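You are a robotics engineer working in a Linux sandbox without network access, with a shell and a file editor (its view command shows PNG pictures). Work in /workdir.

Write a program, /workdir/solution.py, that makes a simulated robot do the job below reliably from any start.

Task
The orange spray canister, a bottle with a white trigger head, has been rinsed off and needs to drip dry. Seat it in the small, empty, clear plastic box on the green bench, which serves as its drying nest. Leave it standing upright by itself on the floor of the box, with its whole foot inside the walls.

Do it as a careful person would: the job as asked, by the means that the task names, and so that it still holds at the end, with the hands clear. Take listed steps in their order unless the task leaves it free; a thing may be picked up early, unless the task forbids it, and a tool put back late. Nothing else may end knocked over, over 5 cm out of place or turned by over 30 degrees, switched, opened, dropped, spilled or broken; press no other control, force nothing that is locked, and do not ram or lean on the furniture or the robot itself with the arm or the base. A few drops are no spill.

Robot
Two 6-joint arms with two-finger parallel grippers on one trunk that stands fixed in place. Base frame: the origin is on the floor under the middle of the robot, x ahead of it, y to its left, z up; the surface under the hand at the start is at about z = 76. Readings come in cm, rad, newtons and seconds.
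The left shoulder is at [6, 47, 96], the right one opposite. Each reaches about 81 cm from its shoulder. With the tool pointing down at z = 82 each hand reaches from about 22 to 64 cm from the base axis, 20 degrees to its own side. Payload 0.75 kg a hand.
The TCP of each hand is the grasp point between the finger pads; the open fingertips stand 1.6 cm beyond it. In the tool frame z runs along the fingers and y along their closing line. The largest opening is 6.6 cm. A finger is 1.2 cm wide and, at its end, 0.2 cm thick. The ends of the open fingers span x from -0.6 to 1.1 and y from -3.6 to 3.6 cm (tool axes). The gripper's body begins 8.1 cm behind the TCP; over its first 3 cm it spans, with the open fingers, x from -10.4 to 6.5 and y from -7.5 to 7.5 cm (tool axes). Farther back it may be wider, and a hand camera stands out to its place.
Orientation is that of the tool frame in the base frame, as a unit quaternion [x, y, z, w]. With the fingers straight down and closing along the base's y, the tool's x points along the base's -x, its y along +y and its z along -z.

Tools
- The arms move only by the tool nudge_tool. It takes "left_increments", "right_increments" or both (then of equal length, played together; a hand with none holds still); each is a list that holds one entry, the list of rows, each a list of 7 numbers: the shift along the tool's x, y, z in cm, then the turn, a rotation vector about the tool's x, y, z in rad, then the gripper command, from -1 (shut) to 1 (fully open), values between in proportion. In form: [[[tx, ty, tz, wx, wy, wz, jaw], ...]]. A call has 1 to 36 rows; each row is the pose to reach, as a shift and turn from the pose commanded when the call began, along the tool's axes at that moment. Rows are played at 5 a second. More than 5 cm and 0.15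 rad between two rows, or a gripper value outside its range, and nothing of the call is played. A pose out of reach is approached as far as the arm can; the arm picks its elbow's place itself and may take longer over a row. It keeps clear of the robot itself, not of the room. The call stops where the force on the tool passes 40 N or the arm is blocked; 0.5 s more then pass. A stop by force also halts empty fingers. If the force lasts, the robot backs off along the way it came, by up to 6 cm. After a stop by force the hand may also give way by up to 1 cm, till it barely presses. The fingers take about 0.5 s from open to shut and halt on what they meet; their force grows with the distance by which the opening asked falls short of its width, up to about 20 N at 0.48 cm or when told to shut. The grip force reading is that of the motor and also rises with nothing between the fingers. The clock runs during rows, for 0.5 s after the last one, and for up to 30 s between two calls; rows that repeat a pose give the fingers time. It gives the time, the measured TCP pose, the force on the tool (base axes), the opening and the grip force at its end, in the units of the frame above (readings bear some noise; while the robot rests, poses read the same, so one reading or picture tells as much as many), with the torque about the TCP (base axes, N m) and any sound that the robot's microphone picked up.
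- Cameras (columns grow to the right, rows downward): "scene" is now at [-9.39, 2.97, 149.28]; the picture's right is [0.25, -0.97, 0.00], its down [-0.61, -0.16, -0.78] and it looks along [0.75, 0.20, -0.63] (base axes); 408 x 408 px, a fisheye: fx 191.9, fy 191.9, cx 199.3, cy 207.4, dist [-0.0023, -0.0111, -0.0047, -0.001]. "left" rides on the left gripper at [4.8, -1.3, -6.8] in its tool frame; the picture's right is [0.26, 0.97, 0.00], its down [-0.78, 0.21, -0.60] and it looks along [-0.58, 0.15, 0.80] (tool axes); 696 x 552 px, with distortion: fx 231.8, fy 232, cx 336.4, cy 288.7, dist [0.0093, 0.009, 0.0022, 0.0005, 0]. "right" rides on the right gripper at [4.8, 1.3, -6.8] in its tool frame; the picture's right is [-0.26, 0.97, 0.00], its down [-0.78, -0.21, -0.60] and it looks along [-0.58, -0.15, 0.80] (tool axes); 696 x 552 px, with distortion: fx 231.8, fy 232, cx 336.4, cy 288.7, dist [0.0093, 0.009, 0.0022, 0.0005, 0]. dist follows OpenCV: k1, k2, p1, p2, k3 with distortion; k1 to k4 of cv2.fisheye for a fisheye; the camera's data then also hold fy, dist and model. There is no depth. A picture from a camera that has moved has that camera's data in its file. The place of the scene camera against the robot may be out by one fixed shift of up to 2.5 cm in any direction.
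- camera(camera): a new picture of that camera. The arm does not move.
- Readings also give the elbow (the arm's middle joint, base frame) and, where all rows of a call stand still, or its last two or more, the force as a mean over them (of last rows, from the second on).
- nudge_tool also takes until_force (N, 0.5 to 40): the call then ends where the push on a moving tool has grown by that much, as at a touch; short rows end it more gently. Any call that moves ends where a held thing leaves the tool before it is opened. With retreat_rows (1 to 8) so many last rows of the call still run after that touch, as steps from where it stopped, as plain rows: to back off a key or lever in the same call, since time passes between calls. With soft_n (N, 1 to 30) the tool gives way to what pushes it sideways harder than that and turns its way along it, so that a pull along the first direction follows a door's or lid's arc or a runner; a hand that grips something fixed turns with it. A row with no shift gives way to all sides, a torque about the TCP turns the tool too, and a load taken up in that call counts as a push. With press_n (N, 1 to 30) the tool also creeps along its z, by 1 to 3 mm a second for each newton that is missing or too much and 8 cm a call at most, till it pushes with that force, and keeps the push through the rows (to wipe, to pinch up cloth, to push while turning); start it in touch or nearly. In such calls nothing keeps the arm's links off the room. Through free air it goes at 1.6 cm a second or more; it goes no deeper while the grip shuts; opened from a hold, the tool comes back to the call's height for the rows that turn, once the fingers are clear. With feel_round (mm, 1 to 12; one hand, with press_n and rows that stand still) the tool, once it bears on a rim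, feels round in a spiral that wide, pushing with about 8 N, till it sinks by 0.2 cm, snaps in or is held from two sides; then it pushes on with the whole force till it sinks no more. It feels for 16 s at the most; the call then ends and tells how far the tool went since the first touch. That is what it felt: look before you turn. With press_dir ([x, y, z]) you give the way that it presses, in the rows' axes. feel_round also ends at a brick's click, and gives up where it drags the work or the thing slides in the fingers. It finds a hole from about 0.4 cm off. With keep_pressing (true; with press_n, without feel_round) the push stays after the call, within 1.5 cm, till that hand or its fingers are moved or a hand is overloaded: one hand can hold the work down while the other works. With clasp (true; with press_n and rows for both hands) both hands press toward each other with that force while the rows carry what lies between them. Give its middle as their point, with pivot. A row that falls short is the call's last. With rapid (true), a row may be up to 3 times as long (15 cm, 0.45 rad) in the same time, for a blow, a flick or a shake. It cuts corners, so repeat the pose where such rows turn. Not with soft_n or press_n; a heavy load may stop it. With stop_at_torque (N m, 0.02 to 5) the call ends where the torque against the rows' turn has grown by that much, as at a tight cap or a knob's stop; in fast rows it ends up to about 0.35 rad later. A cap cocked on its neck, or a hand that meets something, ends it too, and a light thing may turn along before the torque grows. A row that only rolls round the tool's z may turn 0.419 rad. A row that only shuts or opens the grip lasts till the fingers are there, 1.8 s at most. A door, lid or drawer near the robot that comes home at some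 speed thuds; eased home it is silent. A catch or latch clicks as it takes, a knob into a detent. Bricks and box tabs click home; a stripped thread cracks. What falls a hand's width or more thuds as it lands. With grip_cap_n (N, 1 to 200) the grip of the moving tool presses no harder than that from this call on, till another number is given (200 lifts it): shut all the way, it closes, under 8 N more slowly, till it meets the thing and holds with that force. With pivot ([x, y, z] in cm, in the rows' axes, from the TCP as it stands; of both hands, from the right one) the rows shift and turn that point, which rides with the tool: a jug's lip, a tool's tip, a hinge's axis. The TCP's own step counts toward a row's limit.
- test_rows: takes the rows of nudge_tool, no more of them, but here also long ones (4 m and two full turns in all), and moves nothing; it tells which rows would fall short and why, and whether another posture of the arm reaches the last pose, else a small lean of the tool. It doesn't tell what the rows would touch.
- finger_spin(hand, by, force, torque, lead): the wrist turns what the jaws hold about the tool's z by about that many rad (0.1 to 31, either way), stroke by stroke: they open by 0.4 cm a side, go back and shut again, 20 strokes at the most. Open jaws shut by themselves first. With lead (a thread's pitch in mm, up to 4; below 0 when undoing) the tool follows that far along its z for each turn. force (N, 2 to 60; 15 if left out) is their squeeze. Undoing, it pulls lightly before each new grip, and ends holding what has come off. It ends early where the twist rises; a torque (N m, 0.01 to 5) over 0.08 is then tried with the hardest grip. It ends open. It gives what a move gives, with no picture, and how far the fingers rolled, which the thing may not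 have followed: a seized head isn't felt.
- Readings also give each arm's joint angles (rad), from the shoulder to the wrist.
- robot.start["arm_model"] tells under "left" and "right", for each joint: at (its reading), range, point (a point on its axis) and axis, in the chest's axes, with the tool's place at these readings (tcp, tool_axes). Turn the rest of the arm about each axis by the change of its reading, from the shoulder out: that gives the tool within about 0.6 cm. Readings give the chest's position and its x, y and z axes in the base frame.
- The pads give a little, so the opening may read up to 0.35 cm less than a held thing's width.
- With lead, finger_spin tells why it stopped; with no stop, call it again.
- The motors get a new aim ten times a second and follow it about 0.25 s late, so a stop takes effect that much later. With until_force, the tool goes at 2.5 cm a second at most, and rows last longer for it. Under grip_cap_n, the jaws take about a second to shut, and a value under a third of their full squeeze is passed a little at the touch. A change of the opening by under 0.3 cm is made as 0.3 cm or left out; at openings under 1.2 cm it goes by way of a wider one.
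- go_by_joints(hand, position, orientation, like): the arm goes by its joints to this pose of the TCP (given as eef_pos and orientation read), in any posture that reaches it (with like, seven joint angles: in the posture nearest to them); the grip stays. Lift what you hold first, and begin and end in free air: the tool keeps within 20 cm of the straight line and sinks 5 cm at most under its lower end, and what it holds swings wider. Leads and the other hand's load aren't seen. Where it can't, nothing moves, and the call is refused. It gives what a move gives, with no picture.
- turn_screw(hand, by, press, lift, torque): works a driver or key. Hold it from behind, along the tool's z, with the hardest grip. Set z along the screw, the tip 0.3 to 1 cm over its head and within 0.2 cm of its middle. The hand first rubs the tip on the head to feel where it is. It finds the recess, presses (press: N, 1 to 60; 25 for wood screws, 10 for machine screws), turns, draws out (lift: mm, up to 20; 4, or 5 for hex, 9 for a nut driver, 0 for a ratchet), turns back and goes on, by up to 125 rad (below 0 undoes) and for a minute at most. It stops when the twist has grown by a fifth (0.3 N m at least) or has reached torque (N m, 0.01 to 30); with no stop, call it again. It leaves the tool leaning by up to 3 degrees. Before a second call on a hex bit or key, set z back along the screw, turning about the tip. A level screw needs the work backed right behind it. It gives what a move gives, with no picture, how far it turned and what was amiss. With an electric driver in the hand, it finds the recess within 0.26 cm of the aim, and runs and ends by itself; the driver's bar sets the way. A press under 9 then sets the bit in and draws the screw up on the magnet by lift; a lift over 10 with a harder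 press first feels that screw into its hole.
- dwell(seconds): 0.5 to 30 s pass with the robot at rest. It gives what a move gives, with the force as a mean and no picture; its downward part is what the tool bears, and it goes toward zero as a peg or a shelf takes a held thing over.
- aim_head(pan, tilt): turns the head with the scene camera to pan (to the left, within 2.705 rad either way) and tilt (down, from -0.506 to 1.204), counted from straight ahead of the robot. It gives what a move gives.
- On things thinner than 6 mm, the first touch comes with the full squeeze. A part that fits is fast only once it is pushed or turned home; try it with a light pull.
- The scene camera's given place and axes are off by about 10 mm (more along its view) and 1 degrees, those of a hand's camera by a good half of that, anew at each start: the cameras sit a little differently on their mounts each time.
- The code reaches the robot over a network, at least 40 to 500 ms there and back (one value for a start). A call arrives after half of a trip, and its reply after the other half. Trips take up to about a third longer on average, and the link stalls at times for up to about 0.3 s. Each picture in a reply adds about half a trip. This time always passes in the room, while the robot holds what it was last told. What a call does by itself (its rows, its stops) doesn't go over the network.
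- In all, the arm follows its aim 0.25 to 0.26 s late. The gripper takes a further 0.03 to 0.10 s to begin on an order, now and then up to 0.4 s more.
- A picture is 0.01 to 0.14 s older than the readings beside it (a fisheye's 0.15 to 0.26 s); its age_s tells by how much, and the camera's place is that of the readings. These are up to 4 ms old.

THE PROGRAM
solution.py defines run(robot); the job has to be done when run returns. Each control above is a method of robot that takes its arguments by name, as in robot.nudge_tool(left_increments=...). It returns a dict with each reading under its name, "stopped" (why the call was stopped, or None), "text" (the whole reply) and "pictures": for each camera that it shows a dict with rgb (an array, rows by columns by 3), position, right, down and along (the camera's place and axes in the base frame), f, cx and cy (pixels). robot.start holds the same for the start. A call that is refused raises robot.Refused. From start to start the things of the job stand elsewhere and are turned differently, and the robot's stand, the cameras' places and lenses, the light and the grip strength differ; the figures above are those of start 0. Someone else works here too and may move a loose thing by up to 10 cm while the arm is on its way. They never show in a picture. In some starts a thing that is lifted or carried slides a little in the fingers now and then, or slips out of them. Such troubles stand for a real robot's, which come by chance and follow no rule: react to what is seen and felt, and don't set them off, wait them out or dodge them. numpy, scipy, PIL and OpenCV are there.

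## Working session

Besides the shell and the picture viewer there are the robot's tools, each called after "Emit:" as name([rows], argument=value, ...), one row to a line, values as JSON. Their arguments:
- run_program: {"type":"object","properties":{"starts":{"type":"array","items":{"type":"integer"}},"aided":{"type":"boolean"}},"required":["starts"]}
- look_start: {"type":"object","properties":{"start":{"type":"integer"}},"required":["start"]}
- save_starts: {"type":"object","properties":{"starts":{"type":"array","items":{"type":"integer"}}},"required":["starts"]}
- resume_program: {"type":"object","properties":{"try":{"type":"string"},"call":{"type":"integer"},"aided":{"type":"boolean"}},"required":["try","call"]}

Start 0 reads:
t: 0.0
left_eef_pos: [33.8, 24.59, 101.47]
left_orientation: [0.0, 1.0, 0.003, -0.004]
left_contact_force: [-0.1, -0.1, -0.3]
left_torque: [-0.04, -0.02, 0.04]
left_gripper_width: 6.59
left_finger_force: 0.1
left_joint angles: [0.677, 0.009, 0.0, 1.712, 0.002, 1.431, 0.677]
left_elbow: [10.91, 43.1, 125.89]
right_eef_pos: [28.68, -4.56, 106.38]
right_orientation: [-0.001, 1.0, -0.006, -0.003]
right_contact_force: [0.0, -0.5, -0.9]
right_torque: [0.01, 0.05, 0.0]
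right_gripper_width: 6.59
right_finger_force: 0.1
right_joint angles: [1.08, 0.48, 0.0, 0.873, 0.0, 1.803, 1.077]
right_elbow: [15.0, -30.11, 119.9]
chest position: [-0.01, -0.0, 95.99]
chest axes: [[1.0, 0.0, 0.0], [0.0, 1.0, 0.0], [0.0, 0.0, 1.0]]
head pan, tilt: [0.257, 0.679]
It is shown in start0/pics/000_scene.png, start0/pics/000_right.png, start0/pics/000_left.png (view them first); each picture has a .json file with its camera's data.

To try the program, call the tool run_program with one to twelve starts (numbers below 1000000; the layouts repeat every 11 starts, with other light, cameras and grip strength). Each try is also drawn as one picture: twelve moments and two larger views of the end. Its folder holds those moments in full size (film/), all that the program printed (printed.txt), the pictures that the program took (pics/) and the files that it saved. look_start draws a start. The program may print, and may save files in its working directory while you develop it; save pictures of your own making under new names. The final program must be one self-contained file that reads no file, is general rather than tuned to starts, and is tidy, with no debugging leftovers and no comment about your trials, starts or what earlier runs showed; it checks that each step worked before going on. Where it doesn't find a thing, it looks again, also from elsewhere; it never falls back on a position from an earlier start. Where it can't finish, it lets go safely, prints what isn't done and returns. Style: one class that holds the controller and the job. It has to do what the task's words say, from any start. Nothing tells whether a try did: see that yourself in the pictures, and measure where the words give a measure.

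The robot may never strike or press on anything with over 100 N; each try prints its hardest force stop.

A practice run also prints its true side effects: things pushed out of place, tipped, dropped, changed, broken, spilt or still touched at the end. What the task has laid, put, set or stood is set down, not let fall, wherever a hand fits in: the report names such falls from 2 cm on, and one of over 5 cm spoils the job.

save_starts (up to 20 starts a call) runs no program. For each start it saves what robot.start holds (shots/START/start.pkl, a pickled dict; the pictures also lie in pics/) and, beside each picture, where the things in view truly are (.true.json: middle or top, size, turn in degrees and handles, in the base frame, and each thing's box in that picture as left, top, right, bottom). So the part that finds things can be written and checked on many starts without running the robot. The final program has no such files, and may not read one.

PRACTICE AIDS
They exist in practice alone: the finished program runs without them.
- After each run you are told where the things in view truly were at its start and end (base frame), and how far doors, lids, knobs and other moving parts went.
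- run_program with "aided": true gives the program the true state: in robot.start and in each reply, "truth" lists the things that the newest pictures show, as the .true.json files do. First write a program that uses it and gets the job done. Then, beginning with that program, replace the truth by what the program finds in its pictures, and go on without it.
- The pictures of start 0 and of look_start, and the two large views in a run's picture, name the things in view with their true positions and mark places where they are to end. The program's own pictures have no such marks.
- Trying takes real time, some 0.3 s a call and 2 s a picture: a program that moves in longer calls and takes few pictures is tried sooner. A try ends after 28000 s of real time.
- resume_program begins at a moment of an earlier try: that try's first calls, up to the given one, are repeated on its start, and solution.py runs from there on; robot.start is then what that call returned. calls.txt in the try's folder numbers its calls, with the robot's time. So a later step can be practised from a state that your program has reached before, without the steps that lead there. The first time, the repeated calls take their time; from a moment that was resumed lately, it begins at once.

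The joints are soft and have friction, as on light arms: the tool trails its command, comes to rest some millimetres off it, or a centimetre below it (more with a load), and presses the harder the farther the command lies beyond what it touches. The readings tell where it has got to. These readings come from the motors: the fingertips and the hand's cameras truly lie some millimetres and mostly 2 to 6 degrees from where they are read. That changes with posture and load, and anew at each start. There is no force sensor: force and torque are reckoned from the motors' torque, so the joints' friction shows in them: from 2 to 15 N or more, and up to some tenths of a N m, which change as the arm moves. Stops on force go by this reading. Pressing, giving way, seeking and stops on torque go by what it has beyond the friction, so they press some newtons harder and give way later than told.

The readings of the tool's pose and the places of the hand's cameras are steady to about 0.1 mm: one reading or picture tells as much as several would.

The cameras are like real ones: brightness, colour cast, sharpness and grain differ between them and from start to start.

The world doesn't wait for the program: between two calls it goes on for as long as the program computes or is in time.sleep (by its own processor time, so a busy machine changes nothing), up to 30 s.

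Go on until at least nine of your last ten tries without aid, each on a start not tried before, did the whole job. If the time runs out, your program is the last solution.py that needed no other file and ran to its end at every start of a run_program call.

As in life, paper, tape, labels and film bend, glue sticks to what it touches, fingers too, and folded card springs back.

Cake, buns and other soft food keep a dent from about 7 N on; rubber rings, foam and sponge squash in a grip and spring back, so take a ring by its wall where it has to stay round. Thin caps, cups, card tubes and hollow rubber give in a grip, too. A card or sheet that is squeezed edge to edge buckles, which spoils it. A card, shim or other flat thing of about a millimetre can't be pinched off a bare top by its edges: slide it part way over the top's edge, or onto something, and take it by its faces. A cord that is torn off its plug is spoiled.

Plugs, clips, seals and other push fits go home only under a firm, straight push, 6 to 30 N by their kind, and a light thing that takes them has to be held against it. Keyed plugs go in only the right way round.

```bash
cd /workdir; ls -laR . | head -50; cat start0/pics/*.json; python3 -c "import numpy, scipy, cv2, PIL; print(numpy.__version__, scipy.__version__, cv2.__version__, PIL.__version__)"; nproc; free -g; python3 --version
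```

```text
.:
total 16
drwxr-xr-x  4 agent agent 4096 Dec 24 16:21 .
drwxr-xr-x 22 root  root  4096 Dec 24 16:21 ..
drwxr-xr-x  2 agent agent 4096 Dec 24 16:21 pics
drwxr-xr-x  3 agent agent 4096 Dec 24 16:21 start0

./pics:
total 8
drwxr-xr-x 2 agent agent 4096 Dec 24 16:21 .
drwxr-xr-x 4 agent agent 4096 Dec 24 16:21 ..

./start0:
total 12
drwxr-xr-x 3 agent agent 4096 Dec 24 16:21 .
drwxr-xr-x 4 agent agent 4096 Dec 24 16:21 ..
drwxr-xr-x 2 agent agent 4096 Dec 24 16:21 pics

./start0/pics:
total 1228
drwxr-xr-x 2 agent agent   4096 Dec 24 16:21 .
drwxr-xr-x 3 agent agent   4096 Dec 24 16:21 ..
-rw-r--r-- 1 agent agent    269 Jan  1  1970 000_left.json
-rw-r--r-- 1 agent agent 456923 Jan  1  1970 000_left.png
-rw-r--r-- 1 agent agent    274 Jan  1  1970 000_right.json
-rw-r--r-- 1 agent agent 540000 Jan  1  1970 000_right.png
-rw-r--r-- 1 agent agent    272 Jan  1  1970 000_scene.json
-rw-r--r-- 1 agent agent 233778 Jan  1  1970 000_scene.png
{"position": [29.13, 23.28, 108.25], "right": [-0.2568, 0.9664, 0.0083], "down": [0.7803, 0.2022, 0.5918], "along": [0.5703, 0.1584, -0.806], "f": 231.8, "cx": 336.4, "cy": 288.7, "fy": 232.0, "dist": [0.0093, 0.009, 0.0022, 0.0005, 0], "model": "radial", "age_s": 0.1}{"position": [23.97, -3.24, 113.18], "right": [0.2534, 0.9673, -0.0131], "down": [0.7797, -0.1962, 0.5946], "along": [0.5727, -0.1609, -0.8039], "f": 231.8, "cx": 336.4, "cy": 288.7, "fy": 232.0, "dist": [0.0093, 0.009, 0.0022, 0.0005, 0], "model": "radial", "age_s": 0.098}{"position": [-9.39, 2.97, 149.28], "right": [0.2546, -0.967, 0.0], "down": [-0.6071, -0.1598, -0.7784], "along": [0.7527, 0.1982, -0.6278], "f": 191.9, "cx": 199.3, "cy": 207.4, "fy": 191.9, "dist": [-0.0023, -0.0111, -0.0047, -0.001], "model": "fisheye", "age_s": 0.218}2.3.5 1.16.1 4.12.0 12.3.0
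2
               total        used        free      shared  buff/cache   available
Mem:               3           0           3           0           0           3
Swap:              0           0           0
Python 3.13.15
```

View /workdir/start0/pics/000_scene.png

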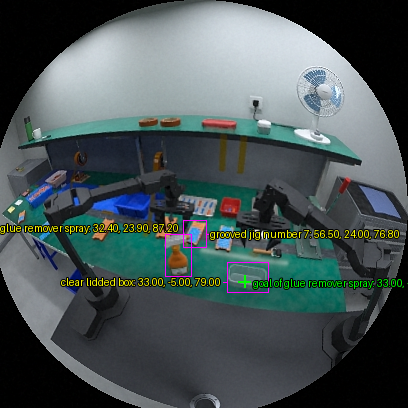

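View /workdir/start0/pics/000_left.png

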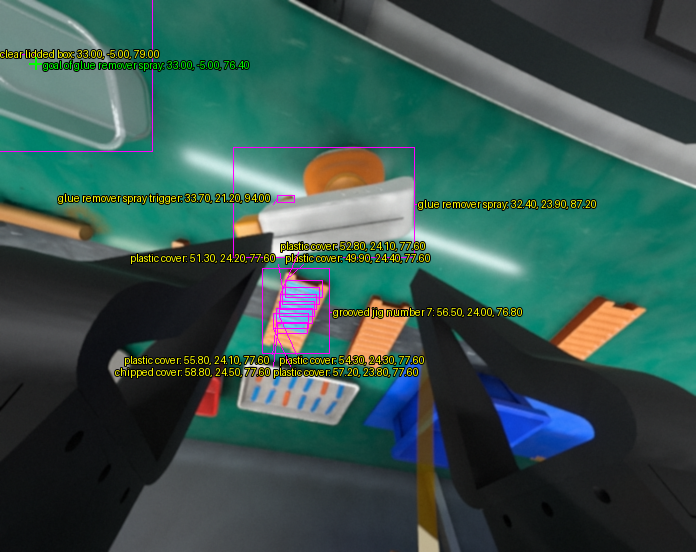

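View /workdir/start0/pics/000_right.png

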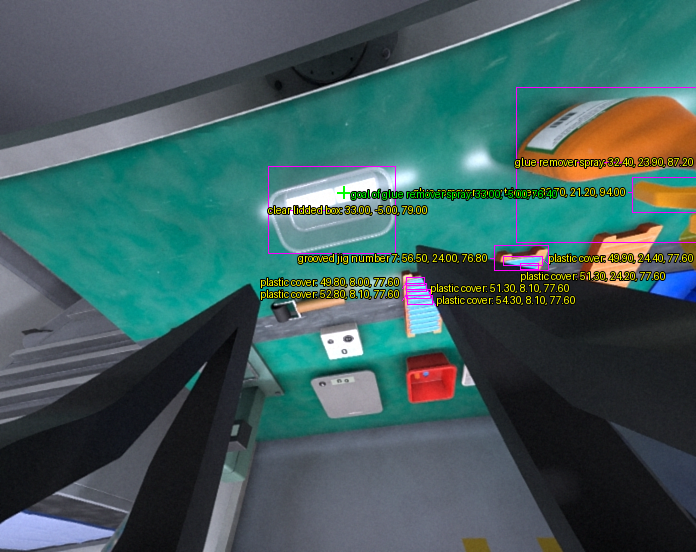

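Emit:
save_starts(starts=[0,1,2,3,4,5,6,7,8,9,10,11,12,13,14,15,16,17,18,19])

```text
shots/0: start.pkl, pics/000_scene.true.json, pics/000_right.true.json, pics/000_left.true.json
shots/1: start.pkl, pics/000_scene.true.json, pics/000_right.true.json, pics/000_left.true.json
shots/2: start.pkl, pics/000_scene.true.json, pics/000_right.true.json, pics/000_left.true.json
shots/3: start.pkl, pics/000_scene.true.json, pics/000_right.true.json, pics/000_left.true.json
shots/4: start.pkl, pics/000_scene.true.json, pics/000_right.true.json, pics/000_left.true.json
shots/5: start.pkl, pics/000_scene.true.json, pics/000_right.true.json, pics/000_left.true.json
shots/6: start.pkl, pics/000_scene.true.json, pics/000_right.true.json, pics/000_left.true.json
shots/7: start.pkl, pics/000_scene.true.json, pics/000_right.true.json, pics/000_left.true.json
shots/8: start.pkl, pics/000_scene.true.json, pics/000_right.true.json, pics/000_left.true.json
shots/9: start.pkl, pics/000_scene.true.json, pics/000_right.true.json, pics/000_left.true.json
shots/10: start.pkl, pics/000_scene.true.json, pics/000_right.true.json, pics/000_left.true.json
shots/11: start.pkl, pics/000_scene.true.json, pics/000_right.true.json, pics/000_left.true.json
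shots/12: start.pkl, pics/000_scene.true.json, pics/000_right.true.json, pics/000_left.true.json
shots/13: start.pkl, pics/000_scene.true.json, pics/000_right.true.json, pics/000_left.true.json
shots/14: start.pkl, pics/000_scene.true.json, pics/000_right.true.json, pics/000_left.true.json
shots/15: start.pkl, pics/000_scene.true.json, pics/000_right.true.json, pics/000_left.true.json
shots/16: start.pkl, pics/000_scene.true.json, pics/000_right.true.json, pics/000_left.true.json
shots/17: start.pkl, pics/000_scene.true.json, pics/000_right.true.json, pics/000_left.true.json
shots/18: start.pkl, pics/000_scene.true.json, pics/000_right.true.json, pics/000_left.true.json
shots/19: start.pkl, pics/000_scene.true.json, pics/000_right.true.json, pics/000_left.true.json
```

```bash
cd /workdir; ls shots/0 shots/0/pics; cat shots/0/pics/000_scene.true.json; echo; python3 -c "
import pickle
d=pickle.load(open('shots/0/start.pkl','rb'))
for k,v in d.items():
    if k=='pictures':
        for c,p in v.items():
            print(c,{a:(b if a!='rgb' else b.shape) for a,b in p.items()})
    else: print(k,repr(v))
"
```

```text
shots/0:
pics
start.pkl

shots/0/pics:
000_left.json
000_left.png
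000_left.true.json
000_right.json
000_right.png
000_right.true.json
000_scene.json
000_scene.png
000_scene.true.json
{"time_s": 0.0, "things": [{"name": "glue remover spray", "centre": [32.4, 23.9, 87.2], "size": [9.9, 5.2, 22.5], "yaw": 116.0, "tilt": 0, "foot_top_z": [76.0, 98.5], "box": [165, 234, 191, 276]}, {"name": "sample box", "top": [33.0, -5.0, 76.4], "size": [13.0, 5.8], "yaw": -90.0}, {"name": "glue remover spray trigger", "centre": [33.7, 21.2, 94.0], "handles": [[34.0, 20.6, 93.5]], "moves": "turns", "axis": [0.9, 0.44, 0.0], "pivot": [33.6, 21.6, 96.3], "now": -0.0, "shut_open": [0.0, 20.0]}, {"name": "clear lidded box", "centre": [33.0, -5.0, 79.0], "size": [16.2, 9.0, 6.1], "yaw": -90.0, "tilt": 0, "foot_top_z": [76.0, 82.1], "box": [227, 262, 268, 292]}, {"name": "plastic cover", "centre": [49.9, 24.4, 77.6], "size": [6.2, 1.3, 0.5], "yaw": -94.0, "tilt": 0, "foot_top_z": [77.3, 77.8]}, {"name": "plastic cover", "centre": [51.3, 24.2, 77.6], "size": [6.2, 1.3, 0.5], "yaw": -94.0, "tilt": 0, "foot_top_z": [77.3, 77.8]}, {"name": "plastic cover", "centre": [52.8, 24.1, 77.6], "size": [6.2, 1.3, 0.5], "yaw": -94.0, "tilt": 0, "foot_top_z": [77.3, 77.8]}, {"name": "plastic cover", "centre": [54.3, 24.3, 77.6], "size": [6.2, 1.3, 0.5], "yaw": -94.0, "tilt": 0, "foot_top_z": [77.3, 77.8]}, {"name": "plastic cover", "centre": [55.8, 24.1, 77.6], "size": [6.2, 1.3, 0.5], "yaw": -94.0, "tilt": 0, "foot_top_z": [77.3, 77.8]}, {"name": "plastic cover", "centre": [49.8, 8.0, 77.6], "size": [6.2, 1.3, 0.5], "yaw": -90.0, "tilt": 0, "foot_top_z": [77.3, 77.8]}, {"name": "plastic cover", "centre": [57.2, 23.8, 77.6], "size": [6.2, 1.3, 0.5], "yaw": -94.0, "tilt": 0, "foot_top_z": [77.3, 77.8]}, {"name": "grooved jig number 7", "centre": [56.5, 24.0, 76.8], "size": [7.2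, 16.8, 1.6], "yaw": -94.0, "tilt": 0, "foot_top_z": [76.0, 77.6], "box": [183, 220, 206, 247]}, {"name": "plastic cover", "centre": [51.3, 8.1, 77.6], "size": [6.2, 1.3, 0.5], "yaw": -90.0, "tilt": 0, "foot_top_z": [77.3, 77.8]}, {"name": "chipped cover", "centre": [58.8, 24.5, 77.6], "size": [5.4, 1.3, 0.5], "yaw": -94.0, "tilt": 0, "foot_top_z": [77.3, 77.8]}, {"name": "plastic cover", "centre": [52.8, 8.1, 77.6], "size": [6.2, 1.3, 0.5], "yaw": -90.0, "tilt": 0, "foot_top_z": [77.3, 77.8]}, {"name": "plastic cover", "centre": [54.3, 8.1, 77.6], "size": [6.2, 1.3, 0.5], "yaw": -90.0, "tilt": 0, "foot_top_z": [77.3, 77.8]}]}
stopped None
text 't: 0.0\nleft_eef_pos: [33.8, 24.59, 101.47]\nleft_orientation: [0.0, 1.0, 0.003, -0.004]\nleft_contact_force: [-0.1, -0.1, -0.3]\nleft_torque: [-0.04, -0.02, 0.04]\nleft_gripper_width: 6.59\nleft_finger_force: 0.1\nleft_joint angles: [0.677, 0.009, 0.0, 1.712, 0.002, 1.431, 0.677]\nleft_elbow: [10.91, 43.1, 125.89]\nright_eef_pos: [28.68, -4.56, 106.38]\nright_orientation: [-0.001, 1.0, -0.006, -0.003]\nright_contact_force: [0.0, -0.5, -0.9]\nright_torque: [0.01, 0.05, 0.0]\nright_gripper_width: 6.59\nright_finger_force: 0.1\nright_joint angles: [1.08, 0.48, 0.0, 0.873, 0.0, 1.803, 1.077]\nright_elbow: [15.0, -30.11, 119.9]\nchest position: [-0.01, -0.0, 95.99]\nchest axes: [[1.0, 0.0, 0.0], [0.0, 1.0, 0.0], [0.0, 0.0, 1.0]]\nhead pan, tilt: [0.257, 0.679]'
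t 0.0
left_eef_pos [33.8, 24.59, 101.47]
left_orientation [0.0, 1.0, 0.003, -0.004]
left_contact_force [-0.1, -0.1, -0.3]
left_torque [-0.04, -0.02, 0.04]
left_gripper_width 6.59
left_finger_force 0.1
left_joint angles [0.677, 0.009, 0.0, 1.712, 0.002, 1.431, 0.677]
left_elbow [10.91, 43.1, 125.89]
right_eef_pos [28.68, -4.56, 106.38]
right_orientation [-0.001, 1.0, -0.006, -0.003]
right_contact_force [0.0, -0.5, -0.9]
right_torque [0.01, 0.05, 0.0]
right_gripper_width 6.59
right_finger_force 0.1
right_joint angles [1.08, 0.48, 0.0, 0.873, 0.0, 1.803, 1.077]
right_elbow [15.0, -30.11, 119.9]
chest position [-0.01, -0.0, 95.99]
chest axes [[1.0, 0.0, 0.0], [0.0, 1.0, 0.0], [0.0, 0.0, 1.0]]
head pan, tilt [0.257, 0.679]
scene {'position': array([ -9.39,   2.97, 149.28]), 'right': array([ 0.2546, -0.967 ,  0.    ]), 'down': array([-0.6071, -0.1598, -0.7784]), 'along': array([ 0.7527,  0.1982, -0.6278]), 'f': 191.9, 'cx': 199.3, 'cy': 207.4, 'fy': 191.9, 'dist': array([-0.0023, -0.0111, -0.0047, -0.001 ]), 'model': 'fisheye', 'age_s': 0.218, 'rgb': (408, 408, 3)}
right {'position': array([ 23.97,  -3.24, 113.18]), 'right': array([ 0.2534,  0.9673, -0.0131]), 'down': array([ 0.7797, -0.1962,  0.5946]), 'along': array([ 0.5727, -0.1609, -0.8039]), 'f': 231.8, 'cx': 336.4, 'cy': 288.7, 'fy': 232.0, 'dist': array([0.0093, 0.009 , 0.0022, 0.0005, 0.    ]), 'model': 'radial', 'age_s': 0.098, 'rgb': (552, 696, 3)}
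left {'position': array([ 29.13,  23.28, 108.25]), 'right': array([-0.2568,  0.9664,  0.0083]), 'down': array([0.7803, 0.2022, 0.5918]), 'along': array([ 0.5703,  0.1584, -0.806 ]), 'f': 231.8, 'cx': 336.4, 'cy': 288.7, 'fy': 232.0, 'dist': array([0.0093, 0.009 , 0.0022, 0.0005, 0.    ]), 'model': 'radial', 'age_s': 0.1, 'rgb': (552, 696, 3)}
arm_model {'left': {'at': [0.67771, 0.0096, 0.0, 1.71199, 0.00122, 1.43152, 0.67649], 'range': [[-3.05433, 3.05433], [-1.81514, 1.22173], [0.0, 0.0], [0.03491, 3.10669], [-3.05433, 3.05433], [-1.8326, 2.19911], [-3.05433, 3.05433]], 'point': [[6.0, 47.0, -4.8], [6.0, 47.0, 0.0], [6.0, 47.0, 0.0], [10.86, 43.09, 29.94], [26.27, 30.69, 26.94], [33.97, 24.49, 25.44], [33.87, 24.56, 14.96]], 'axis': [[0.0, 0.0, -1.0], [0.627, 0.779, 0.0], [0.0, 0.0, 0.0], [0.627, 0.779, 0.0], [-0.7702, 0.6199, 0.1502], [0.6268, 0.7792, -0.0011], [0.0096, -0.0062, 0.9999]], 'slides': [False, False, False, False, False, False, False], 'tcp': [33.79, 24.62, 5.46], 'tool_axes': [[-1.0, 0.0002, 0.0088], [0.0003, 1.0, 0.0062], [-0.0088, 0.0062, -0.9999]]}, 'right': {'at': [1.07984, 0.47979, 0.0, 0.87284, 0.00052, 1.8031, 1.07704], 'range': [[-3.05433, 3.05433], [-1.81514, 1.22173], [0.0, 0.0], [0.03491, 3.10669], [-3.05433, 3.05433], [-1.8326, 2.19911], [-3.05433, 3.05433]], 'point': [[6.0, -47.0, -4.81], [6.0, -47.0, 0.0], [6.0, -47.0, 0.0], [15.02, -30.13, 23.87], [24.22, -12.91, 28.2], [28.83, -4.3, 30.36], [28.75, -4.43, 19.89]], 'axis': [[0.0, 0.0, 1.0], [-0.8819, 0.4715, 0.0], [0.0, 0.0, 0.0], [-0.8819, 0.4715, 0.0], [0.4603, 0.861, 0.2165], [-0.8819, 0.4714, 0.0005], [-0.0071, -0.0122, -0.9999]], 'slides': [False, False, False, False, False, False, False], 'tcp': [28.69, -4.55, 10.39], 'tool_axes': [[-1.0, -0.002, 0.0063], [-0.0021, 0.9999, -0.0122], [-0.0063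, -0.0122, -0.9999]]}}
```

```bash
cd /workdir; cat > lst.py <<'E'
import pickle, json, sys
for s in map(int,sys.argv[1:]):
    d=pickle.load(open(f'shots/{s}/start.pkl','rb'))
    T={}
    for c in ['scene','left','right']:
        for t in json.load(open(f'shots/{s}/pics/000_{c}.true.json'))['things']:
            T.setdefault(t['name'],t)
    print(s,'L',d['left_eef_pos'],'R',d['right_eef_pos'],'head',d['head pan, tilt'], 'cam',d['pictures']['scene']['position'], d['pictures']['scene']['rgb'].shape,d['pictures']['left']['rgb'].shape, d['pictures']['left']['f'], d['chest position'])
    for n in T:
        if 'cover' in n: continue
        t=T[n]
        print('    ',n,t.get('centre',t.get('top')),t.get('size'),t.get('yaw'),t.get('foot_top_z',''), t.get('pivot',''),t.get('handles',''))
E
python3 lst.py $(seq 0 19)
python3 -c "
from PIL import Image
W=Image.new('RGB',(408*4,408*3))
for s in range(12):
    W.paste(Image.open(f'shots/{s}/pics/000_scene.png'),((s%4)*408,(s//4)*408))
W.save('pics/scenes.png')
"
```

```text
0 L [33.8, 24.59, 101.47] R [28.68, -4.56, 106.38] head [0.257, 0.679] cam [ -9.39   2.97 149.28] (408, 408, 3) (552, 696, 3) 231.8 [-0.01, -0.0, 95.99]
     glue remover spray [32.4, 23.9, 87.2] [9.9, 5.2, 22.5] 116.0 [76.0, 98.5]  
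     sample box [33.0, -5.0, 76.4] [13.0, 5.8] -90.0   
     glue remover spray trigger [33.7, 21.2, 94.0] None None  [33.6, 21.6, 96.3] [[34.0, 20.6, 93.5]]
     clear lidded box [33.0, -5.0, 79.0] [16.2, 9.0, 6.1] -90.0 [76.0, 82.1]  
     grooved jig number 7 [56.5, 24.0, 76.8] [7.2, 16.8, 1.6] -94.0 [76.0, 77.6]  
1 L [31.83, 15.48, 105.75] R [31.85, -15.51, 104.06] head [0.539, 1.201] cam [-14.65   3.62 144.28] (408, 408, 3) (552, 696, 3) 231.8 [-0.03, -0.01, 96.01]
     glue remover spray [40.4, 6.4, 87.2] [9.9, 5.2, 22.5] 144.0 [76.0, 98.5]  
     sample box [38.0, -10.0, 76.4] [13.0, 5.8] -90.0   
     glue remover spray trigger [42.9, 4.6, 94.0] None None  [42.5, 4.9, 96.3] [[43.4, 4.2, 93.5]]
     clear lidded box [38.0, -10.0, 79.0] [16.2, 9.0, 6.1] -90.0 [76.0, 82.1]  
     hand roller [56.0, -18.7, 77.2] [13.5, 4.6, 2.4] -90.0 [76.0, 78.5]  
     roller wheel [56.0, -25.0, 77.5] None None  [56.0, -25.0, 77.5] 
2 L [47.22, 37.42, 101.89] R [28.94, -1.23, 94.99] head [-0.096, 0.981] cam [-11.43  -0.9  146.08] (408, 408, 3) (552, 696, 3) 231.8 [0.01, -0.0, 96.0]
     glue remover spray [26.0, 20.9, 87.2] [9.9, 5.2, 22.5] -142.0 [76.0, 98.5]  
     sample box [33.0, 0.0, 76.4] [13.0, 5.8] -90.0   
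     clear lidded box [33.0, 0.0, 79.0] [16.2, 9.0, 6.1] -90.0 [76.0, 82.1]  
     grooved jig number 5 [56.5, 45.0, 76.8] [7.2, 16.8, 1.6] -87.0 [76.0, 77.6]  
     grooved jig number 7 [56.5, 29.0, 76.8] [7.2, 16.8, 1.6] -94.0 [76.0, 77.6]  
     hand roller [51.0, -8.8, 77.2] [13.5, 4.6, 2.4] -90.0 [76.0, 78.5]  
     second running amber tape [69.3, 55.0, 96.3] None None   
     roller wheel [51.0, -15.0, 77.5] None None  [51.0, -15.0, 77.5] 
3 L [31.08, 17.03, 106.32] R [33.83, -10.32, 102.86] head [-0.319, 0.915] cam [-11.27  -3.11 146.72] (408, 408, 3) (552, 696, 3) 231.8 [0.01, -0.01, 96.01]
     glue remover spray [34.9, 16.9, 87.2] [9.9, 5.2, 22.5] -116.0 [76.0, 98.5]  
     sample box [43.0, -15.0, 76.4] [13.0, 5.8] -90.0   
     glue remover spray trigger [36.2, 19.6, 94.0] None None  [36.1, 19.2, 96.3] [[36.5, 20.2, 93.5]]
     clear lidded box [43.0, -15.0, 79.0] [16.2, 9.0, 6.1] -90.0 [76.0, 82.1]  
     hand roller [61.0, -23.8, 77.2] [13.5, 4.6, 2.4] -90.0 [76.0, 78.5]  
     roller wheel [61.0, -30.0, 77.5] None None  [61.0, -30.0, 77.5] 
     grooved jig number 6 [66.5, -2.0, 76.8] [7.2, 16.8, 1.6] -90.0 [76.0, 77.6]  
4 L [39.06, 34.44, 99.04] R [29.0, -0.92, 106.66] head [0.002, 1.201] cam [-1.3650e+01  1.0000e-02  1.4428e+02] (408, 408, 3) (552, 696, 3) 231.8 [-0.0, 0.03, 96.0]
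     glue remover spray [39.2, 25.2, 87.2] [9.9, 5.2, 22.5] 140.0 [76.0, 98.5]  
     sample box [33.0, 0.0, 76.4] [13.0, 5.8] -90.0   
     glue remover spray trigger [41.5, 23.2, 94.0] None None  [41.2, 23.4, 96.3] [[42.0, 22.7, 93.5]]
     clear lidded box [33.0, 0.0, 79.0] [16.2, 9.0, 6.1] -90.0 [76.0, 82.1]  
     grooved jig number 7 [56.5, 29.0, 76.8] [7.2, 16.8, 1.6] -94.0 [76.0, 77.6]  
     grooved jig number 5 [56.5, 45.0, 76.8] [7.2, 16.8, 1.6] -87.0 [76.0, 77.6]  
5 L [41.33, 31.9, 103.28] R [28.4, -6.05, 106.92] head [-0.298, 0.82] cam [-10.47  -3.16 147.69] (408, 408, 3) (552, 696, 3) 231.8 [-0.0, 0.01, 96.0]
     glue remover spray [26.8, 17.1, 87.2] [9.9, 5.2, 22.5] 95.0 [76.0, 98.5]  
     sample box [33.0, 0.0, 76.4] [13.0, 5.8] -90.0   
     glue remover spray trigger [27.0, 14.0, 94.0] None None  [27.0, 14.4, 96.3] [[27.1, 13.3, 93.5]]
     clear lidded box [33.0, 0.0, 79.0] [16.2, 9.0, 6.1] -90.0 [76.0, 82.1]  
     grooved jig number 7 [56.5, 29.0, 76.8] [7.2, 16.8, 1.6] -94.0 [76.0, 77.6]  
     grooved jig number 5 [56.5, 45.0, 76.8] [7.2, 16.8, 1.6] -87.0 [76.0, 77.6]  
6 L [33.59, 24.97, 106.53] R [28.93, -2.23, 101.56] head [-0.176, 1.201] cam [-13.76  -1.23 144.28] (408, 408, 3) (552, 696, 3) 231.8 [-0.0, -0.01, 96.01]
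     glue remover spray [32.2, 23.1, 87.2] [9.9, 5.2, 22.5] -90.0 [76.0, 98.5]  
     sample box [33.0, -5.0, 76.4] [13.0, 5.8] -90.0   
     glue remover spray trigger [32.2, 26.2, 94.0] None None  [32.2, 25.8, 96.3] [[32.2, 26.9, 93.5]]
     clear lidded box [33.0, -5.0, 79.0] [16.2, 9.0, 6.1] -90.0 [76.0, 82.1]  
     hand roller [51.0, -13.7, 77.2] [13.5, 4.6, 2.4] -90.0 [76.0, 78.5]  
     roller wheel [51.0, -20.0, 77.5] None None  [51.0, -20.0, 77.5] 
7 L [33.56, 24.88, 104.99] R [35.03, -4.84, 99.69] head [-0.244, 0.986] cam [-11.7   -2.24 146.03] (408, 408, 3) (552, 696, 3) 231.8 [0.01, -0.01, 96.0]
     glue remover spray [28.4, 16.1, 87.2] [9.9, 5.2, 22.5] -23.0 [76.0, 98.5]  
     sample box [33.0, -5.0, 76.4] [13.0, 5.8] -90.0   
     glue remover spray trigger [25.6, 17.3, 94.0] None None  [26.0, 17.1, 96.3] [[25.0, 17.6, 93.5]]
     clear lidded box [33.0, -5.0, 79.0] [16.2, 9.0, 6.1] -90.0 [76.0, 82.1]  
     hand roller [51.0, -13.7, 77.2] [13.5, 4.6, 2.4] -90.0 [76.0, 78.5]  
     roller wheel [51.0, -20.0, 77.5] None None  [51.0, -20.0, 77.5] 
     plus-one key [61.0, -8.3, 78.6] None None   [[61.0, -8.3, 78.7]]
     grooved jig number 6 [56.5, 8.0, 76.8] [7.2, 16.8, 1.6] -90.0 [76.0, 77.6]  
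     clear key [61.0, -12.2, 78.6] None None   [[61.0, -12.2, 78.7]]
8 L [33.9, 37.56, 102.96] R [28.56, 4.71, 94.9] head [0.475, 0.859] cam [-11.45   4.74 147.29] (408, 408, 3) (552, 696, 3) 231.8 [0.01, 0.02, 96.0]
     glue remover spray [29.5, 31.9, 87.2] [9.9, 5.2, 22.5] 48.0 [76.0, 98.5]  
     sample box [33.0, 0.0, 76.4] [13.0, 5.8] -90.0   
     glue remover spray trigger [27.5, 29.6, 94.0] None None  [27.7, 29.9, 96.3] [[27.0, 29.1, 93.5]]
     clear lidded box [33.0, 0.0, 79.0] [16.2, 9.0, 6.1] -90.0 [76.0, 82.1]  
     hand roller [51.0, -8.7, 77.2] [13.5, 4.6, 2.4] -90.0 [76.0, 78.5]  
     roller wheel [51.0, -15.0, 77.5] None None  [51.0, -15.0, 77.5] 
     grooved jig number 6 [56.5, 13.0, 76.8] [7.2, 16.8, 1.6] -90.0 [76.0, 77.6]  
9 L [37.66, 31.37, 100.35] R [34.14, -9.34, 101.36] head [0.328, 1.044] cam [-12.47   2.8  145.51] (408, 408, 3) (552, 696, 3) 231.8 [-0.0, 0.0, 96.0]
     glue remover spray [34.0, 18.7, 87.2] [9.9, 5.2, 22.5] 6.0 [76.0, 98.5]  
     sample box [33.0, -5.0, 76.4] [13.0, 5.8] -90.0   
     clear lidded box [33.0, -5.0, 79.0] [16.2, 9.0, 6.1] -90.0 [76.0, 82.1]  
     hand roller [51.0, -13.8, 77.2] [13.5, 4.6, 2.4] -90.0 [76.0, 78.5]  
     grooved jig number 7 [56.5, 24.0, 76.8] [7.2, 16.8, 1.6] -94.0 [76.0, 77.6]  
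     grooved jig number 5 [56.5, 40.0, 76.8] [7.2, 16.8, 1.6] -87.0 [76.0, 77.6]  
     roller wheel [51.0, -20.0, 77.5] None None  [51.0, -20.0, 77.5] 
     plus-one key [61.0, -8.3, 78.6] None None   [[61.0, -8.3, 78.7]]
10 L [41.74, 40.82, 106.53] R [28.83, 2.12, 94.88] head [0.483, 0.922] cam [-11.97   4.59 146.66] (408, 408, 3) (552, 696, 3) 231.8 [-0.01, -0.01, 96.0]
     glue remover spray [36.6, 28.0, 87.2] [9.9, 5.2, 22.5] 145.0 [76.0, 98.5]  
     sample box [33.0, 0.0, 76.4] [13.0, 5.8] -90.0   
     clear lidded box [33.0, 0.0, 79.0] [16.2, 9.0, 6.1] -90.0 [76.0, 82.1]  
     glue remover spray trigger [39.1, 26.2, 94.0] None None  [38.8, 26.5, 96.3] [[39.7, 25.8, 93.5]]
     hand roller [51.0, -8.8, 77.2] [13.5, 4.6, 2.4] -90.0 [76.0, 78.5]  
     roller wheel [51.0, -15.0, 77.5] None None  [51.0, -15.0, 77.5] 
     second running amber tape [69.3, 55.0, 96.3] None None   
     grooved jig number 5 [56.5, 45.0, 76.8] [7.2, 16.8, 1.6] -87.0 [76.0, 77.6]  
11 L [33.77, 29.65, 101.52] R [35.27, -3.12, 98.08] head [0.421, 0.96] cam [-12.01   3.88 146.29] (408, 408, 3) (552, 696, 3) 231.8 [-0.01, 0.02, 95.98]
     glue remover spray [32.4, 23.9, 87.2] [9.9, 5.2, 22.5] 116.0 [76.0, 98.5]  
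     sample box [33.0, -5.0, 76.4] [13.0, 5.8] -90.0   
     clear lidded box [33.0, -5.0, 79.0] [16.2, 9.0, 6.1] -90.0 [76.0, 82.1]  
     hand roller [51.0, -13.8, 77.2] [13.5, 4.6, 2.4] -90.0 [76.0, 78.5]  
     roller wheel [51.0, -20.0, 77.5] None None  [51.0, -20.0, 77.5] 
     grooved jig number 6 [56.5, 8.0, 76.8] [7.2, 16.8, 1.6] -90.0 [76.0, 77.6]  
12 L [33.95, 9.86, 98.5] R [32.05, -15.06, 106.17] head [-0.077, 0.52] cam [ -8.21  -0.97 151.2 ] (408, 408, 3) (552, 696, 3) 231.8 [-0.01, -0.01, 96.0]
     glue remover spray [40.4, 6.4, 87.2] [9.9, 5.2, 22.5] 144.0 [76.0, 98.5]  
     sample box [38.0, -10.0, 76.4] [13.0, 5.8] -90.0   
     clear lidded box [38.0, -10.0, 79.0] [16.2, 9.0, 6.1] -90.0 [76.0, 82.1]  
     grooved jig number 6 [61.5, 3.0, 76.8] [7.2, 16.8, 1.6] -90.0 [76.0, 77.6]  
     grooved jig number 7 [61.5, 19.0, 76.8] [7.2, 16.8, 1.6] -94.0 [76.0, 77.6]  
13 L [43.35, 36.9, 100.43] R [28.99, -0.94, 100.83] head [0.489, 0.99] cam [-12.54   4.34 146.  ] (408, 408, 3) (552, 696, 3) 231.8 [-0.0, -0.02, 96.0]
     glue remover spray [26.0, 20.9, 87.2] [9.9, 5.2, 22.5] -141.0 [76.0, 98.5]  
     sample box [33.0, 0.0, 76.4] [13.0, 5.8] -90.0   
     clear lidded box [33.0, 0.0, 79.0] [16.2, 9.0, 6.1] -90.0 [76.0, 82.1]  
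     grooved jig number 7 [56.5, 29.0, 76.8] [7.2, 16.8, 1.6] -94.0 [76.0, 77.6]  
     grooved jig number 5 [56.5, 45.0, 76.8] [7.2, 16.8, 1.6] -87.0 [76.0, 77.6]  
     second running amber tape [69.3, 55.0, 96.3] None None   
     hand roller [51.0, -8.7, 77.2] [13.5, 4.6, 2.4] -90.0 [76.0, 78.5]  
14 L [40.49, 21.06, 98.91] R [33.45, -11.55, 99.65] head [0.511, 0.913] cam [-12.04   4.86 146.73] (408, 408, 3) (552, 696, 3) 231.8 [0.0, 0.0, 95.99]
     glue remover spray [34.9, 16.9, 87.2] [9.9, 5.2, 22.5] -116.0 [76.0, 98.5]  
     sample box [43.0, -15.0, 76.4] [13.0, 5.8] -90.0   
     clear lidded box [43.0, -15.0, 79.0] [16.2, 9.0, 6.1] -90.0 [76.0, 82.1]  
     grooved jig number 7 [66.5, 14.0, 76.8] [7.2, 16.8, 1.6] -94.0 [76.0, 77.6]  
     grooved jig number 5 [66.5, 30.0, 76.8] [7.2, 16.8, 1.6] -87.0 [76.0, 77.6]  
     hand roller [61.0, -23.7, 77.2] [13.5, 4.6, 2.4] -90.0 [76.0, 78.5]  
15 L [33.08, 25.64, 106.61] R [29.02, -1.2, 108.0] head [0.082, 0.929] cam [-10.94   0.81 146.57] (408, 408, 3) (552, 696, 3) 231.8 [-0.01, -0.02, 96.0]
     glue remover spray [39.2, 25.1, 87.2] [9.9, 5.2, 22.5] 140.0 [76.0, 98.5]  
     sample box [33.0, 0.0, 76.4] [13.0, 5.8] -90.0   
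     glue remover spray trigger [41.5, 23.2, 94.0] None None  [41.2, 23.4, 96.3] [[42.0, 22.7, 93.5]]
     clear lidded box [33.0, 0.0, 79.0] [16.2, 9.0, 6.1] -90.0 [76.0, 82.1]  
     grooved jig number 7 [56.5, 29.0, 76.8] [7.2, 16.8, 1.6] -94.0 [76.0, 77.6]  
     hand roller [51.0, -8.8, 77.2] [13.5, 4.6, 2.4] -90.0 [76.0, 78.5]  
16 L [33.16, 25.51, 106.2] R [29.03, -0.34, 106.01] head [0.096, 0.894] cam [-10.65   0.97 146.93] (408, 408, 3) (552, 696, 3) 231.8 [-0.01, 0.0, 96.0]
     glue remover spray [26.8, 17.0, 87.2] [9.9, 5.2, 22.5] 94.0 [76.0, 98.5]  
     sample box [33.0, 0.0, 76.4] [13.0, 5.8] -90.0   
     glue remover spray trigger [27.0, 14.0, 94.0] None None  [27.0, 14.4, 96.3] [[27.1, 13.3, 93.5]]
     clear lidded box [33.0, 0.0, 79.0] [16.2, 9.0, 6.1] -90.0 [76.0, 82.1]  
     hand roller [51.0, -8.8, 77.2] [13.5, 4.6, 2.4] -90.0 [76.0, 78.5]  
     grooved jig number 7 [56.5, 29.0, 76.8] [7.2, 16.8, 1.6] -94.0 [76.0, 77.6]  
17 L [38.27, 35.31, 103.81] R [34.71, -6.93, 99.0] head [0.707, 0.991] cam [-13.69   5.99 145.98] (408, 408, 3) (552, 696, 3) 231.8 [0.01, -0.01, 96.0]
     glue remover spray [32.2, 23.1, 87.2] [9.9, 5.2, 22.5] -90.0 [76.0, 98.5]  
     sample box [33.0, -5.0, 76.4] [13.0, 5.8] -90.0   
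     glue remover spray trigger [32.2, 26.2, 94.0] None None  [32.2, 25.8, 96.3] [[32.2, 26.9, 93.5]]
     clear lidded box [33.0, -5.0, 79.0] [16.2, 9.0, 6.1] -90.0 [76.0, 82.1]  
     hand roller [51.0, -13.8, 77.2] [13.5, 4.6, 2.4] -90.0 [76.0, 78.5]  
     roller wheel [51.0, -20.0, 77.5] None None  [51.0, -20.0, 77.5] 
     grooved jig number 5 [56.5, 40.0, 76.8] [7.2, 16.8, 1.6] -87.0 [76.0, 77.6]  
     plus-one key [61.0, -8.3, 78.6] None None   [[61.0, -8.3, 78.7]]
18 L [33.59, 24.9, 106.01] R [34.37, -8.4, 101.86] head [0.6, 0.602] cam [-10.69   6.86 150.19] (408, 408, 3) (552, 696, 3) 231.8 [0.0, -0.01, 96.02]
     glue remover spray [28.4, 16.1, 87.2] [9.9, 5.2, 22.5] -23.0 [76.0, 98.5]  
     sample box [33.0, -5.0, 76.4] [13.0, 5.8] -90.0   
     glue remover spray trigger [25.6, 17.3, 94.0] None None  [26.0, 17.1, 96.3] [[25.0, 17.6, 93.5]]
     clear lidded box [33.0, -5.0, 79.0] [16.2, 9.0, 6.1] -90.0 [76.0, 82.1]  
     hand roller [51.0, -13.7, 77.2] [13.5, 4.6, 2.4] -90.0 [76.0, 78.5]  
     roller wheel [51.0, -20.0, 77.5] None None  [51.0, -20.0, 77.5] 
     plus-one key [61.0, -8.3, 78.6] None None   [[61.0, -8.3, 78.7]]
     clear key [61.0, -12.2, 78.6] None None   [[61.0, -12.2, 78.7]]
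     grooved jig number 6 [56.5, 8.0, 76.8] [7.2, 16.8, 1.6] -90.0 [76.0, 77.6]  
19 L [38.13, 43.45, 99.56] R [28.88, 1.99, 94.93] head [0.436, 0.707] cam [-10.26   4.88 148.96] (408, 408, 3) (552, 696, 3) 231.8 [0.0, 0.01, 95.99]
     glue remover spray [29.5, 31.9, 87.2] [9.9, 5.2, 22.5] 48.0 [76.0, 98.5]  
     sample box [33.0, 0.0, 76.4] [13.0, 5.8] -90.0   
     clear lidded box [33.0, 0.0, 79.0] [16.2, 9.0, 6.1] -90.0 [76.0, 82.1]  
     grooved jig number 5 [56.5, 45.0, 76.8] [7.2, 16.8, 1.6] -87.0 [76.0, 77.6]  
     hand roller [51.0, -8.8, 77.2] [13.5, 4.6, 2.4] -90.0 [76.0, 78.5]  
     roller wheel [51.0, -15.0, 77.5] None None  [51.0, -15.0, 77.5] 
     grooved jig number 7 [56.5, 29.0, 76.8] [7.2, 16.8, 1.6] -94.0 [76.0, 77.6]  
     second running amber tape [69.3, 55.0, 96.3] None None   
     grooved jig number 6 [56.5, 13.0, 76.8] [7.2, 16.8, 1.6] -90.0 [76.0, 77.6]  
```

View /workdir/pics/scenes.png

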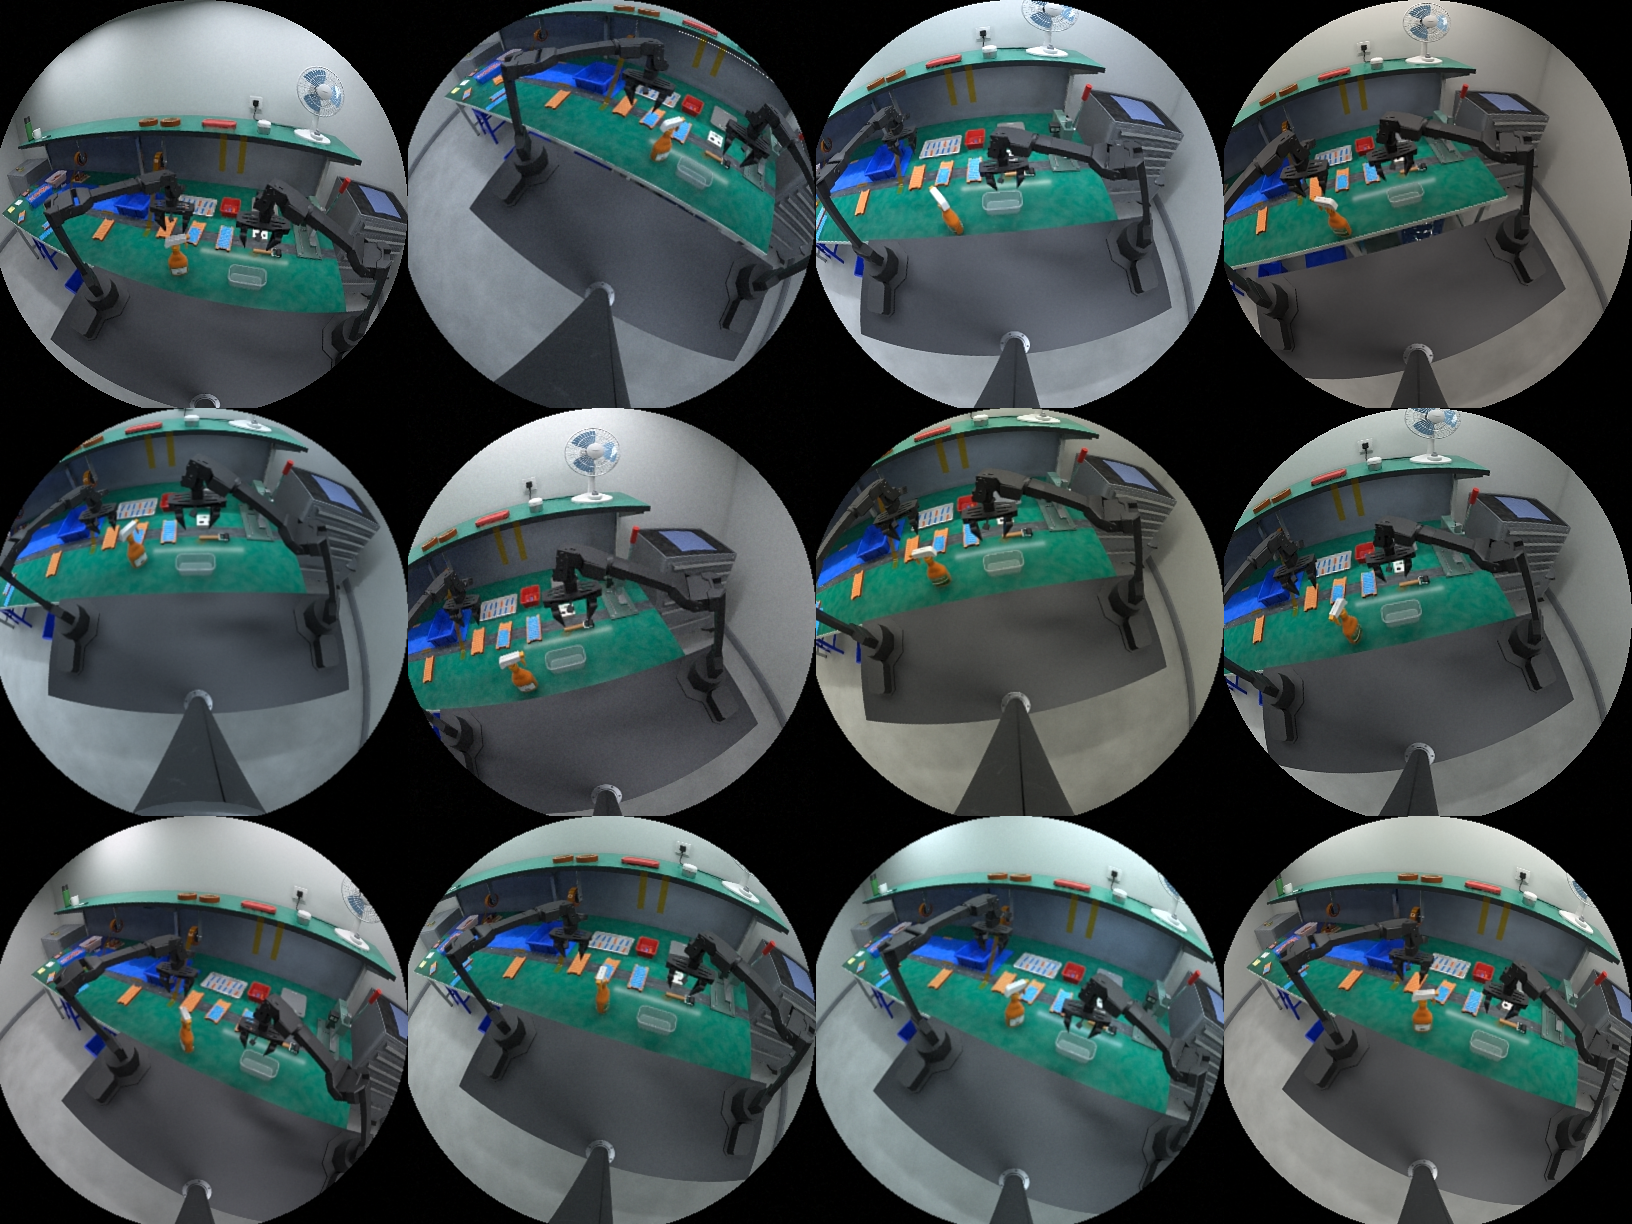

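```bash
cd /workdir; python3 -c "
from PIL import Image
for c in ['left','right']:
  W=Image.new('RGB',(522*4,414*3))
  for s in range(12):
    W.paste(Image.open(f'shots/{s}/pics/000_{c}.png').resize((522,414)),((s%4)*522,(s//4)*414))
  W.save(f'pics/{c}s.png')
"
```

```text
(no output)
```

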